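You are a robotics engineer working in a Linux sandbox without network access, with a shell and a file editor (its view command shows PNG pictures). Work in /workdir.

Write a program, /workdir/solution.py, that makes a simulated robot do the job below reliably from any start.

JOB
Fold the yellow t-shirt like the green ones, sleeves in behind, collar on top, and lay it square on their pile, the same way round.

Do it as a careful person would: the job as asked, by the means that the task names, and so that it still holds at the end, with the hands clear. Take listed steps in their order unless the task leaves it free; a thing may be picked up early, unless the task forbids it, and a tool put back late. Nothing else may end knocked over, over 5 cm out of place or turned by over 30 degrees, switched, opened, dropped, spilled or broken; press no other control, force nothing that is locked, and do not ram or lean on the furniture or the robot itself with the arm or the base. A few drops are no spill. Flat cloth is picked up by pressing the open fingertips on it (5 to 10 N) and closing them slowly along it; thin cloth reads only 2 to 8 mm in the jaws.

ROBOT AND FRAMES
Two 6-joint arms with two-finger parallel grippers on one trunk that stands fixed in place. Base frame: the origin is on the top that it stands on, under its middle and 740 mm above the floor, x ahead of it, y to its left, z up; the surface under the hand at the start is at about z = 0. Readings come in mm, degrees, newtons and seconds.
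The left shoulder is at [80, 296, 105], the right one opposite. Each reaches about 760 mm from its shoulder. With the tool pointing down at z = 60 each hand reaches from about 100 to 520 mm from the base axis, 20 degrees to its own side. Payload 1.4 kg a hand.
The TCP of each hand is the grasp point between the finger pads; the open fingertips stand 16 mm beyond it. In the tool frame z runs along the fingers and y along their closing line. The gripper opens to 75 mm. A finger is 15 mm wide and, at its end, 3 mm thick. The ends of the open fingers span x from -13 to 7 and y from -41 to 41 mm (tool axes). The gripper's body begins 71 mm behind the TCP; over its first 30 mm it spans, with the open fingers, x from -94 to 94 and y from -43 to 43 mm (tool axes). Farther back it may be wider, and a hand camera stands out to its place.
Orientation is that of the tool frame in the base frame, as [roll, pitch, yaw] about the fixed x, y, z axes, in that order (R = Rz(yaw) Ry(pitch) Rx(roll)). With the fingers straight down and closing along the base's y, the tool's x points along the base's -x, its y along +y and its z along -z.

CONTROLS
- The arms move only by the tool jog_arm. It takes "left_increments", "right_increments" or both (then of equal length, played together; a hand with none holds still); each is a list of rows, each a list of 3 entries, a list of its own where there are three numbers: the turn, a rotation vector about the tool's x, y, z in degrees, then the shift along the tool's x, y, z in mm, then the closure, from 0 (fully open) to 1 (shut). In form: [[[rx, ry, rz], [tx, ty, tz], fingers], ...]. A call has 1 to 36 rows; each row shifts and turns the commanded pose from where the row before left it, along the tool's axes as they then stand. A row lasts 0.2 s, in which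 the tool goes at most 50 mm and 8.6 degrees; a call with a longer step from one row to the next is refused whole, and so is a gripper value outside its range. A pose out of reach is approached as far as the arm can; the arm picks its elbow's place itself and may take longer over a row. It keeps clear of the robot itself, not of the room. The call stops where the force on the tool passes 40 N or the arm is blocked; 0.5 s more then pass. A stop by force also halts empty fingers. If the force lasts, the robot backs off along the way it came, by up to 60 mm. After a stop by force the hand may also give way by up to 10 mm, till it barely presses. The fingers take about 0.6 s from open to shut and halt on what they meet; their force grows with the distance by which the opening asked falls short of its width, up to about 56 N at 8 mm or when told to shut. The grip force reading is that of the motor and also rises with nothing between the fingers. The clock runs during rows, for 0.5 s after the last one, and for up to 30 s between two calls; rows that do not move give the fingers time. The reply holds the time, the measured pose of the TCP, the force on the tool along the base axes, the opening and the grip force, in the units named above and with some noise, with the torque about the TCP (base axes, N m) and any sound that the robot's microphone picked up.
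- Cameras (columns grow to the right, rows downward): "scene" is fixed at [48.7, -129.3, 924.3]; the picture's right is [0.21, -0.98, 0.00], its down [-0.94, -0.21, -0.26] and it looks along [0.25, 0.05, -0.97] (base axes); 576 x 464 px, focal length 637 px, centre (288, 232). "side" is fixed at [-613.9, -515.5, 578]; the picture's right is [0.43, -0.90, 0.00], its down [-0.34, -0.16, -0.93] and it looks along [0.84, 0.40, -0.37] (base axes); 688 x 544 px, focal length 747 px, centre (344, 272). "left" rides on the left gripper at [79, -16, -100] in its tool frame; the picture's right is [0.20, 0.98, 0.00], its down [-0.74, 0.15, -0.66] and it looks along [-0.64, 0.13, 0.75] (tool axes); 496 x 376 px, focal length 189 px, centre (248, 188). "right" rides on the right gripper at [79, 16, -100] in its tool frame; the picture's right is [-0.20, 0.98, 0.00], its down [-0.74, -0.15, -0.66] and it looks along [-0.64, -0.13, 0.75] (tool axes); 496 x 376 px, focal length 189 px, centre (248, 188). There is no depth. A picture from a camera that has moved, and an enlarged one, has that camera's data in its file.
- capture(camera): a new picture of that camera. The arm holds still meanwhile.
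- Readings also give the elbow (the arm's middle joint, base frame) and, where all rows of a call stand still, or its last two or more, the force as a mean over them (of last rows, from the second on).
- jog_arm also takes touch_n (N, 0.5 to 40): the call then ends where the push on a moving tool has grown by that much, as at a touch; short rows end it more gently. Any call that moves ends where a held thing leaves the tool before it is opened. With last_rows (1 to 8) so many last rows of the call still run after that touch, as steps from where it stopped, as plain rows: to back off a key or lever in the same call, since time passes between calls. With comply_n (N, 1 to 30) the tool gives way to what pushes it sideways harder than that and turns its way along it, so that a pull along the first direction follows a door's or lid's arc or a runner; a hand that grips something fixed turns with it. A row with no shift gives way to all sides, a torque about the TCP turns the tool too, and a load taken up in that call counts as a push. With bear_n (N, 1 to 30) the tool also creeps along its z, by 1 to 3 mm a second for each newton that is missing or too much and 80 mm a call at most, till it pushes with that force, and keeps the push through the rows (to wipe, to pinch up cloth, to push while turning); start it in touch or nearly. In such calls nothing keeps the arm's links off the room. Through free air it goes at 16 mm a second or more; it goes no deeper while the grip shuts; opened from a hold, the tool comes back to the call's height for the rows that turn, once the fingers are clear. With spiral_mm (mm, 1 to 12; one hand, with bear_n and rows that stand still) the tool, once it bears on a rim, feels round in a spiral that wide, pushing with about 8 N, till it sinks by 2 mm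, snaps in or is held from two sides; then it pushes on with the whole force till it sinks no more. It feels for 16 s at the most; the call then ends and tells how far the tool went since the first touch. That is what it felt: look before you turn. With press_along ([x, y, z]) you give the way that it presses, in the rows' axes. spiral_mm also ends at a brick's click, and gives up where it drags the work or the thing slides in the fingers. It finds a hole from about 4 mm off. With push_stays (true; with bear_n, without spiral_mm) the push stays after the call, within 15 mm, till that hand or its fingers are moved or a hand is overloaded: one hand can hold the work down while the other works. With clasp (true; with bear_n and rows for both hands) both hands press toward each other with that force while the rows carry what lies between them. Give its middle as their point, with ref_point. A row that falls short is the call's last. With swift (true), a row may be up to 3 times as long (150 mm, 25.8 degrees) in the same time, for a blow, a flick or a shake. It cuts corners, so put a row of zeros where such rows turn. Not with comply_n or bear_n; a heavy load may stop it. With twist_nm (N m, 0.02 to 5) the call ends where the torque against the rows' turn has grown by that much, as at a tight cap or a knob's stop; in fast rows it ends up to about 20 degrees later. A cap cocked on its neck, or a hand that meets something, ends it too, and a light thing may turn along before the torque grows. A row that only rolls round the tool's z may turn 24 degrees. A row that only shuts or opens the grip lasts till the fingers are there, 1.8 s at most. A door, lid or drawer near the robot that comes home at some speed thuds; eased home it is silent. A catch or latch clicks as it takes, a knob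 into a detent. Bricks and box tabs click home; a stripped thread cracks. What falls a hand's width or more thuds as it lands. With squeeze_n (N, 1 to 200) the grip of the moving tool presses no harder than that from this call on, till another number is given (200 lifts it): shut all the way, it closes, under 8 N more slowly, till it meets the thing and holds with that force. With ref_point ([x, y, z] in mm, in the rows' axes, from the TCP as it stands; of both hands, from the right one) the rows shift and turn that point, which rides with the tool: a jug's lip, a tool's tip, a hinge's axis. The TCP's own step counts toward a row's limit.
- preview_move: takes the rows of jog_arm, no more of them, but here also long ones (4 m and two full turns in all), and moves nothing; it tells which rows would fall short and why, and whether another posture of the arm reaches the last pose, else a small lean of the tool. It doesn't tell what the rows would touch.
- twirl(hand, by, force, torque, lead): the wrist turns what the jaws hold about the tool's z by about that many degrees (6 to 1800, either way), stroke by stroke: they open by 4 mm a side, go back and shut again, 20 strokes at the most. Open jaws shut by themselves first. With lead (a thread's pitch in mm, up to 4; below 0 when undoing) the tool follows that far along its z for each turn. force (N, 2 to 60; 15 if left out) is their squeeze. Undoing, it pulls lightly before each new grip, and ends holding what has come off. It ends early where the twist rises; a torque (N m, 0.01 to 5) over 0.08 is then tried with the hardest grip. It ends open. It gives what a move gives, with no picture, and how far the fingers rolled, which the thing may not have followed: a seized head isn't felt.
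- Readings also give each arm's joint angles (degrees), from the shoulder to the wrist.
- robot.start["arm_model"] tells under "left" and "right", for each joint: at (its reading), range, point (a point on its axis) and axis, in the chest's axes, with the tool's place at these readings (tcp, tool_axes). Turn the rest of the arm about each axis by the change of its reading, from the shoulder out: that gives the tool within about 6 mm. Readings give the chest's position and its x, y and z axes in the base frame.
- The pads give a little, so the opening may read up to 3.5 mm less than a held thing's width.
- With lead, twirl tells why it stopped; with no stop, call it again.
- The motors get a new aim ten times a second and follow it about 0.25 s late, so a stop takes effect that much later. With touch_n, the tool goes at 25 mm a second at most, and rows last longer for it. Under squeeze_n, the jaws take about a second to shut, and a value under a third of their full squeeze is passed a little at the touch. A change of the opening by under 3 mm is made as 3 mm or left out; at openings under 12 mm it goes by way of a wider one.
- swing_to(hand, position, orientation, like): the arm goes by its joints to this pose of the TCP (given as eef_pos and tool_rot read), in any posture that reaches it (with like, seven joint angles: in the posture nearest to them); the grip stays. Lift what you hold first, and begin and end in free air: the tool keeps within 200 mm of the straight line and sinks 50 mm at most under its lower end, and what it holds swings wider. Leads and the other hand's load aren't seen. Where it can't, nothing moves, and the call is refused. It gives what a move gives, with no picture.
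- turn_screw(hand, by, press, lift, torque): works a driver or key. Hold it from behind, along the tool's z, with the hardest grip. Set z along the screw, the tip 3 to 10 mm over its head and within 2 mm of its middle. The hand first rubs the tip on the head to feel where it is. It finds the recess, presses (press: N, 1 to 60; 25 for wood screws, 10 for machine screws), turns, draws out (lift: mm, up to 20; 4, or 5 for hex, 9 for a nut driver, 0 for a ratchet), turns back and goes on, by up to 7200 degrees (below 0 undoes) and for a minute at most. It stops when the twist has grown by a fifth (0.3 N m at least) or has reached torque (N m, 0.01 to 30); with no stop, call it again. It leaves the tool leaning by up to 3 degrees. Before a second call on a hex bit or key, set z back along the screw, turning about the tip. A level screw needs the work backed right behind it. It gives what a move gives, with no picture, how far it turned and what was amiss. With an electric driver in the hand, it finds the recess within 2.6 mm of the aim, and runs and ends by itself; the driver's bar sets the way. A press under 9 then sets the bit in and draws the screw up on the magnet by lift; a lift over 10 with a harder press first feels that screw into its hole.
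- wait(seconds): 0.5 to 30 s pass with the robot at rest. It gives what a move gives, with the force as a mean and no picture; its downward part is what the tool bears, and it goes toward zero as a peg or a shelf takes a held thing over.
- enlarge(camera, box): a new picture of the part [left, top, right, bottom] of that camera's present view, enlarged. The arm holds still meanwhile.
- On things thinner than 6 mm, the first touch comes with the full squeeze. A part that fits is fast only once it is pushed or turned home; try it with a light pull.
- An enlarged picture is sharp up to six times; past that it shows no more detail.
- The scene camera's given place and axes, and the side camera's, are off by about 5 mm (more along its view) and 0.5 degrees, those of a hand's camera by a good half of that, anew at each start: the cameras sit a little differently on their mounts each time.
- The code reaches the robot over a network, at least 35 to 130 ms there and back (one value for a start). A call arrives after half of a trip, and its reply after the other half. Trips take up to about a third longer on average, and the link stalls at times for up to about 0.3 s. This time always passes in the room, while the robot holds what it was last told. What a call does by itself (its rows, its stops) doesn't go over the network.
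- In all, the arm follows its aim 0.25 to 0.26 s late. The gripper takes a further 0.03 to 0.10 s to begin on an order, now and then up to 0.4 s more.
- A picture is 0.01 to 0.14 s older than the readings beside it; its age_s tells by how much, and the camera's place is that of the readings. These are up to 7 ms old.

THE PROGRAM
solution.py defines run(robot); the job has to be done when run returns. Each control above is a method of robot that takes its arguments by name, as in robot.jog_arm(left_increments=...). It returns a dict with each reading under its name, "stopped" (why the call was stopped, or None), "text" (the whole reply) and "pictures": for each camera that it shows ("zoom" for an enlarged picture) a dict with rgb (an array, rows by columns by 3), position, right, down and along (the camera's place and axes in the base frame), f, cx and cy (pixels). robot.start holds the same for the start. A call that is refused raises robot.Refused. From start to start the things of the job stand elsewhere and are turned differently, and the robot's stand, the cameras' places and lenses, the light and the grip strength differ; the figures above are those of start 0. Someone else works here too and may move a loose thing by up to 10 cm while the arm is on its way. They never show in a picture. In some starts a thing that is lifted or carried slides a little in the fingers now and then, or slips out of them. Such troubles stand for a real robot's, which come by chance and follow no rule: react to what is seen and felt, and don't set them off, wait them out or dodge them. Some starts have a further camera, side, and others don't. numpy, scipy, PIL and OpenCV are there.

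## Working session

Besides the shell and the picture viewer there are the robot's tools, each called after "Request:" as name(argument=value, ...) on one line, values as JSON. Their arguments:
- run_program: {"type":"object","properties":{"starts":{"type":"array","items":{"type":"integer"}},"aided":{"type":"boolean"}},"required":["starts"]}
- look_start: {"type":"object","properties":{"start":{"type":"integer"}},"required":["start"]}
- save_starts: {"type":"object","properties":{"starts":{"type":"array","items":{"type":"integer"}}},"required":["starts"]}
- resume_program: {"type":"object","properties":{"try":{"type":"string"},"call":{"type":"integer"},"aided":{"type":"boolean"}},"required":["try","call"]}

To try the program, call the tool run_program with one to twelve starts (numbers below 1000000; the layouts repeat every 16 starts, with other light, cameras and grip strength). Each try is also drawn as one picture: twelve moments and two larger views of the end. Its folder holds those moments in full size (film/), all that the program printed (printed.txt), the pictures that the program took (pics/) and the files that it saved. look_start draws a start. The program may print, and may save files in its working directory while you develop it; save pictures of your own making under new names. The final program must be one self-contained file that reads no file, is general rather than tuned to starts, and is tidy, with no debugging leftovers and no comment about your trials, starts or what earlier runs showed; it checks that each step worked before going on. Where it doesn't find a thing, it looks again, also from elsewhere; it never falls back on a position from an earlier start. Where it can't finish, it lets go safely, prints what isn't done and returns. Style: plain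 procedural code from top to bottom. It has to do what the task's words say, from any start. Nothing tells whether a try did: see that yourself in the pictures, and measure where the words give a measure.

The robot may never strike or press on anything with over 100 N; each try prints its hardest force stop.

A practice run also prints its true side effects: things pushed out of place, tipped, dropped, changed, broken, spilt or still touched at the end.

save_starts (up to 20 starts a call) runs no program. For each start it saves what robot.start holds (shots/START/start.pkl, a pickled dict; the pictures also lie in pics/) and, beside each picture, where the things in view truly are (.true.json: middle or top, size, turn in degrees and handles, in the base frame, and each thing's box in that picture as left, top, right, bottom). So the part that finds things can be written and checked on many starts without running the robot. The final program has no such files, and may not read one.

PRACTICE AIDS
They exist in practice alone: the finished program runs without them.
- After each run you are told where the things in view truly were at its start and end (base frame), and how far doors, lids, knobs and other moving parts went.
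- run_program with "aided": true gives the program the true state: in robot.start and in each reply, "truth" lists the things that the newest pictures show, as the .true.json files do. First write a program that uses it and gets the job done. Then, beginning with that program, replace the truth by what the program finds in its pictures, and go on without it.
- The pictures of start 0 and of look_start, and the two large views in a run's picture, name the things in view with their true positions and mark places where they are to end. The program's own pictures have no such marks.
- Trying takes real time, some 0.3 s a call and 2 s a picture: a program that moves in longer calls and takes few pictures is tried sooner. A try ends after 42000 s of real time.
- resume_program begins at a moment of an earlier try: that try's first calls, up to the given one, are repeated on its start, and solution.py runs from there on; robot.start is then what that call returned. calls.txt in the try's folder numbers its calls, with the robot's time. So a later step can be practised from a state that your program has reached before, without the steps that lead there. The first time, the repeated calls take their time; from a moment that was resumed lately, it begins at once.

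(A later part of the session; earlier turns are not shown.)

View /workdir/v/a.png

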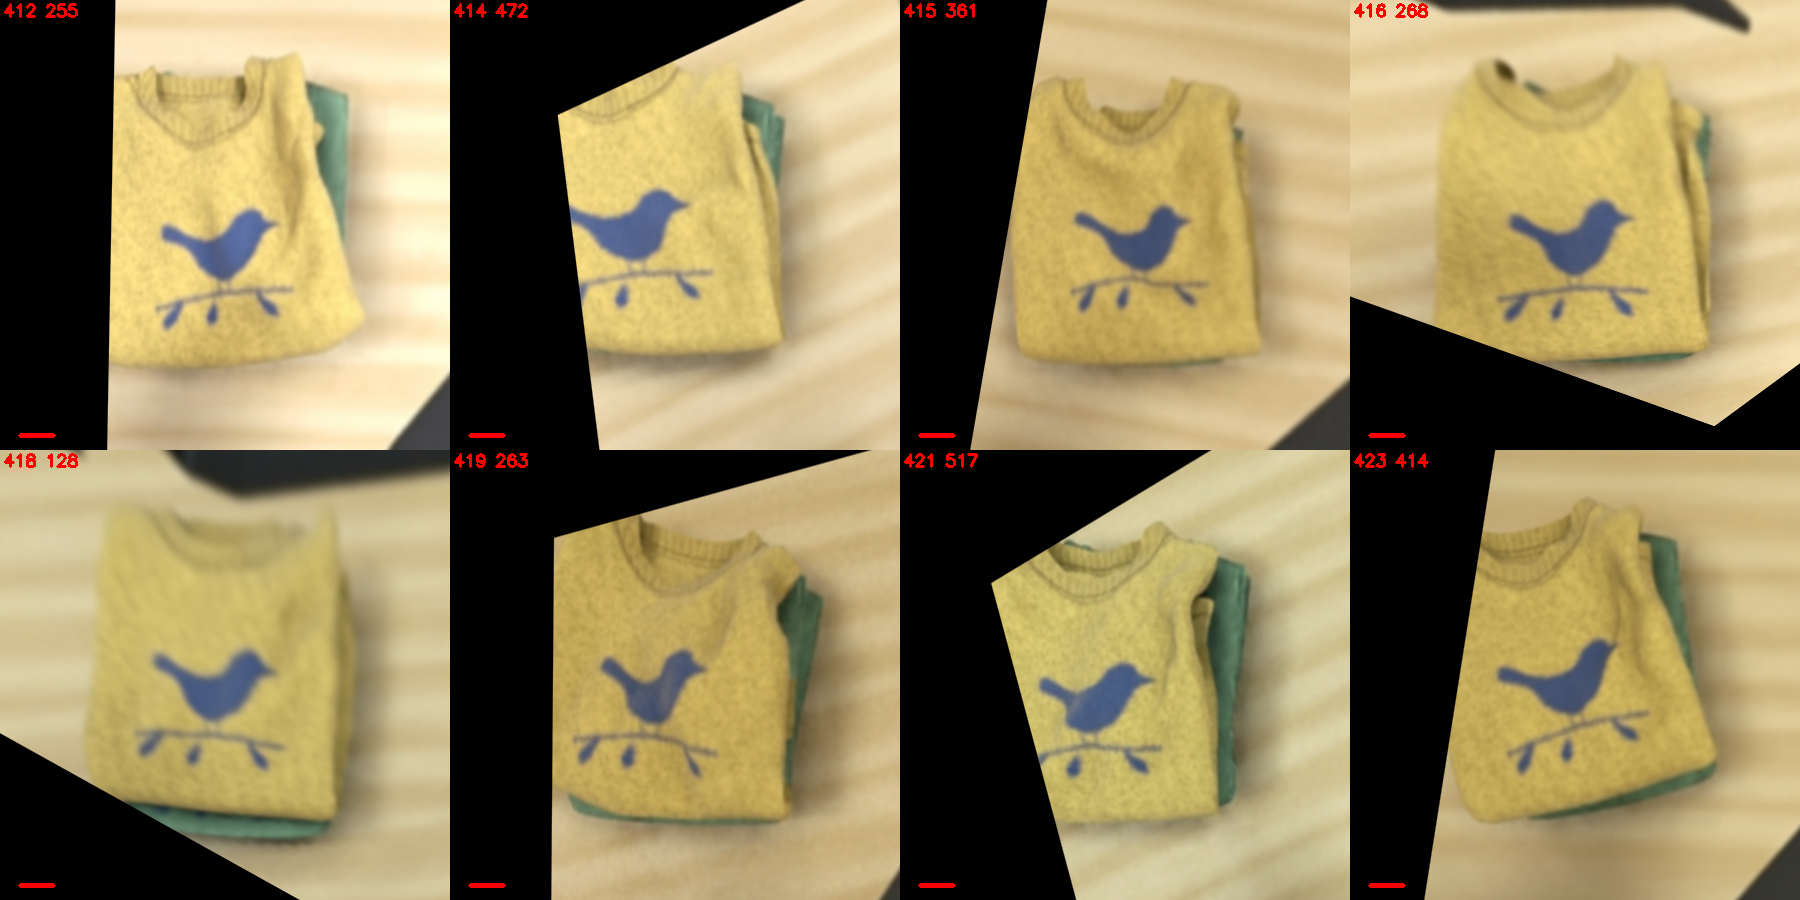

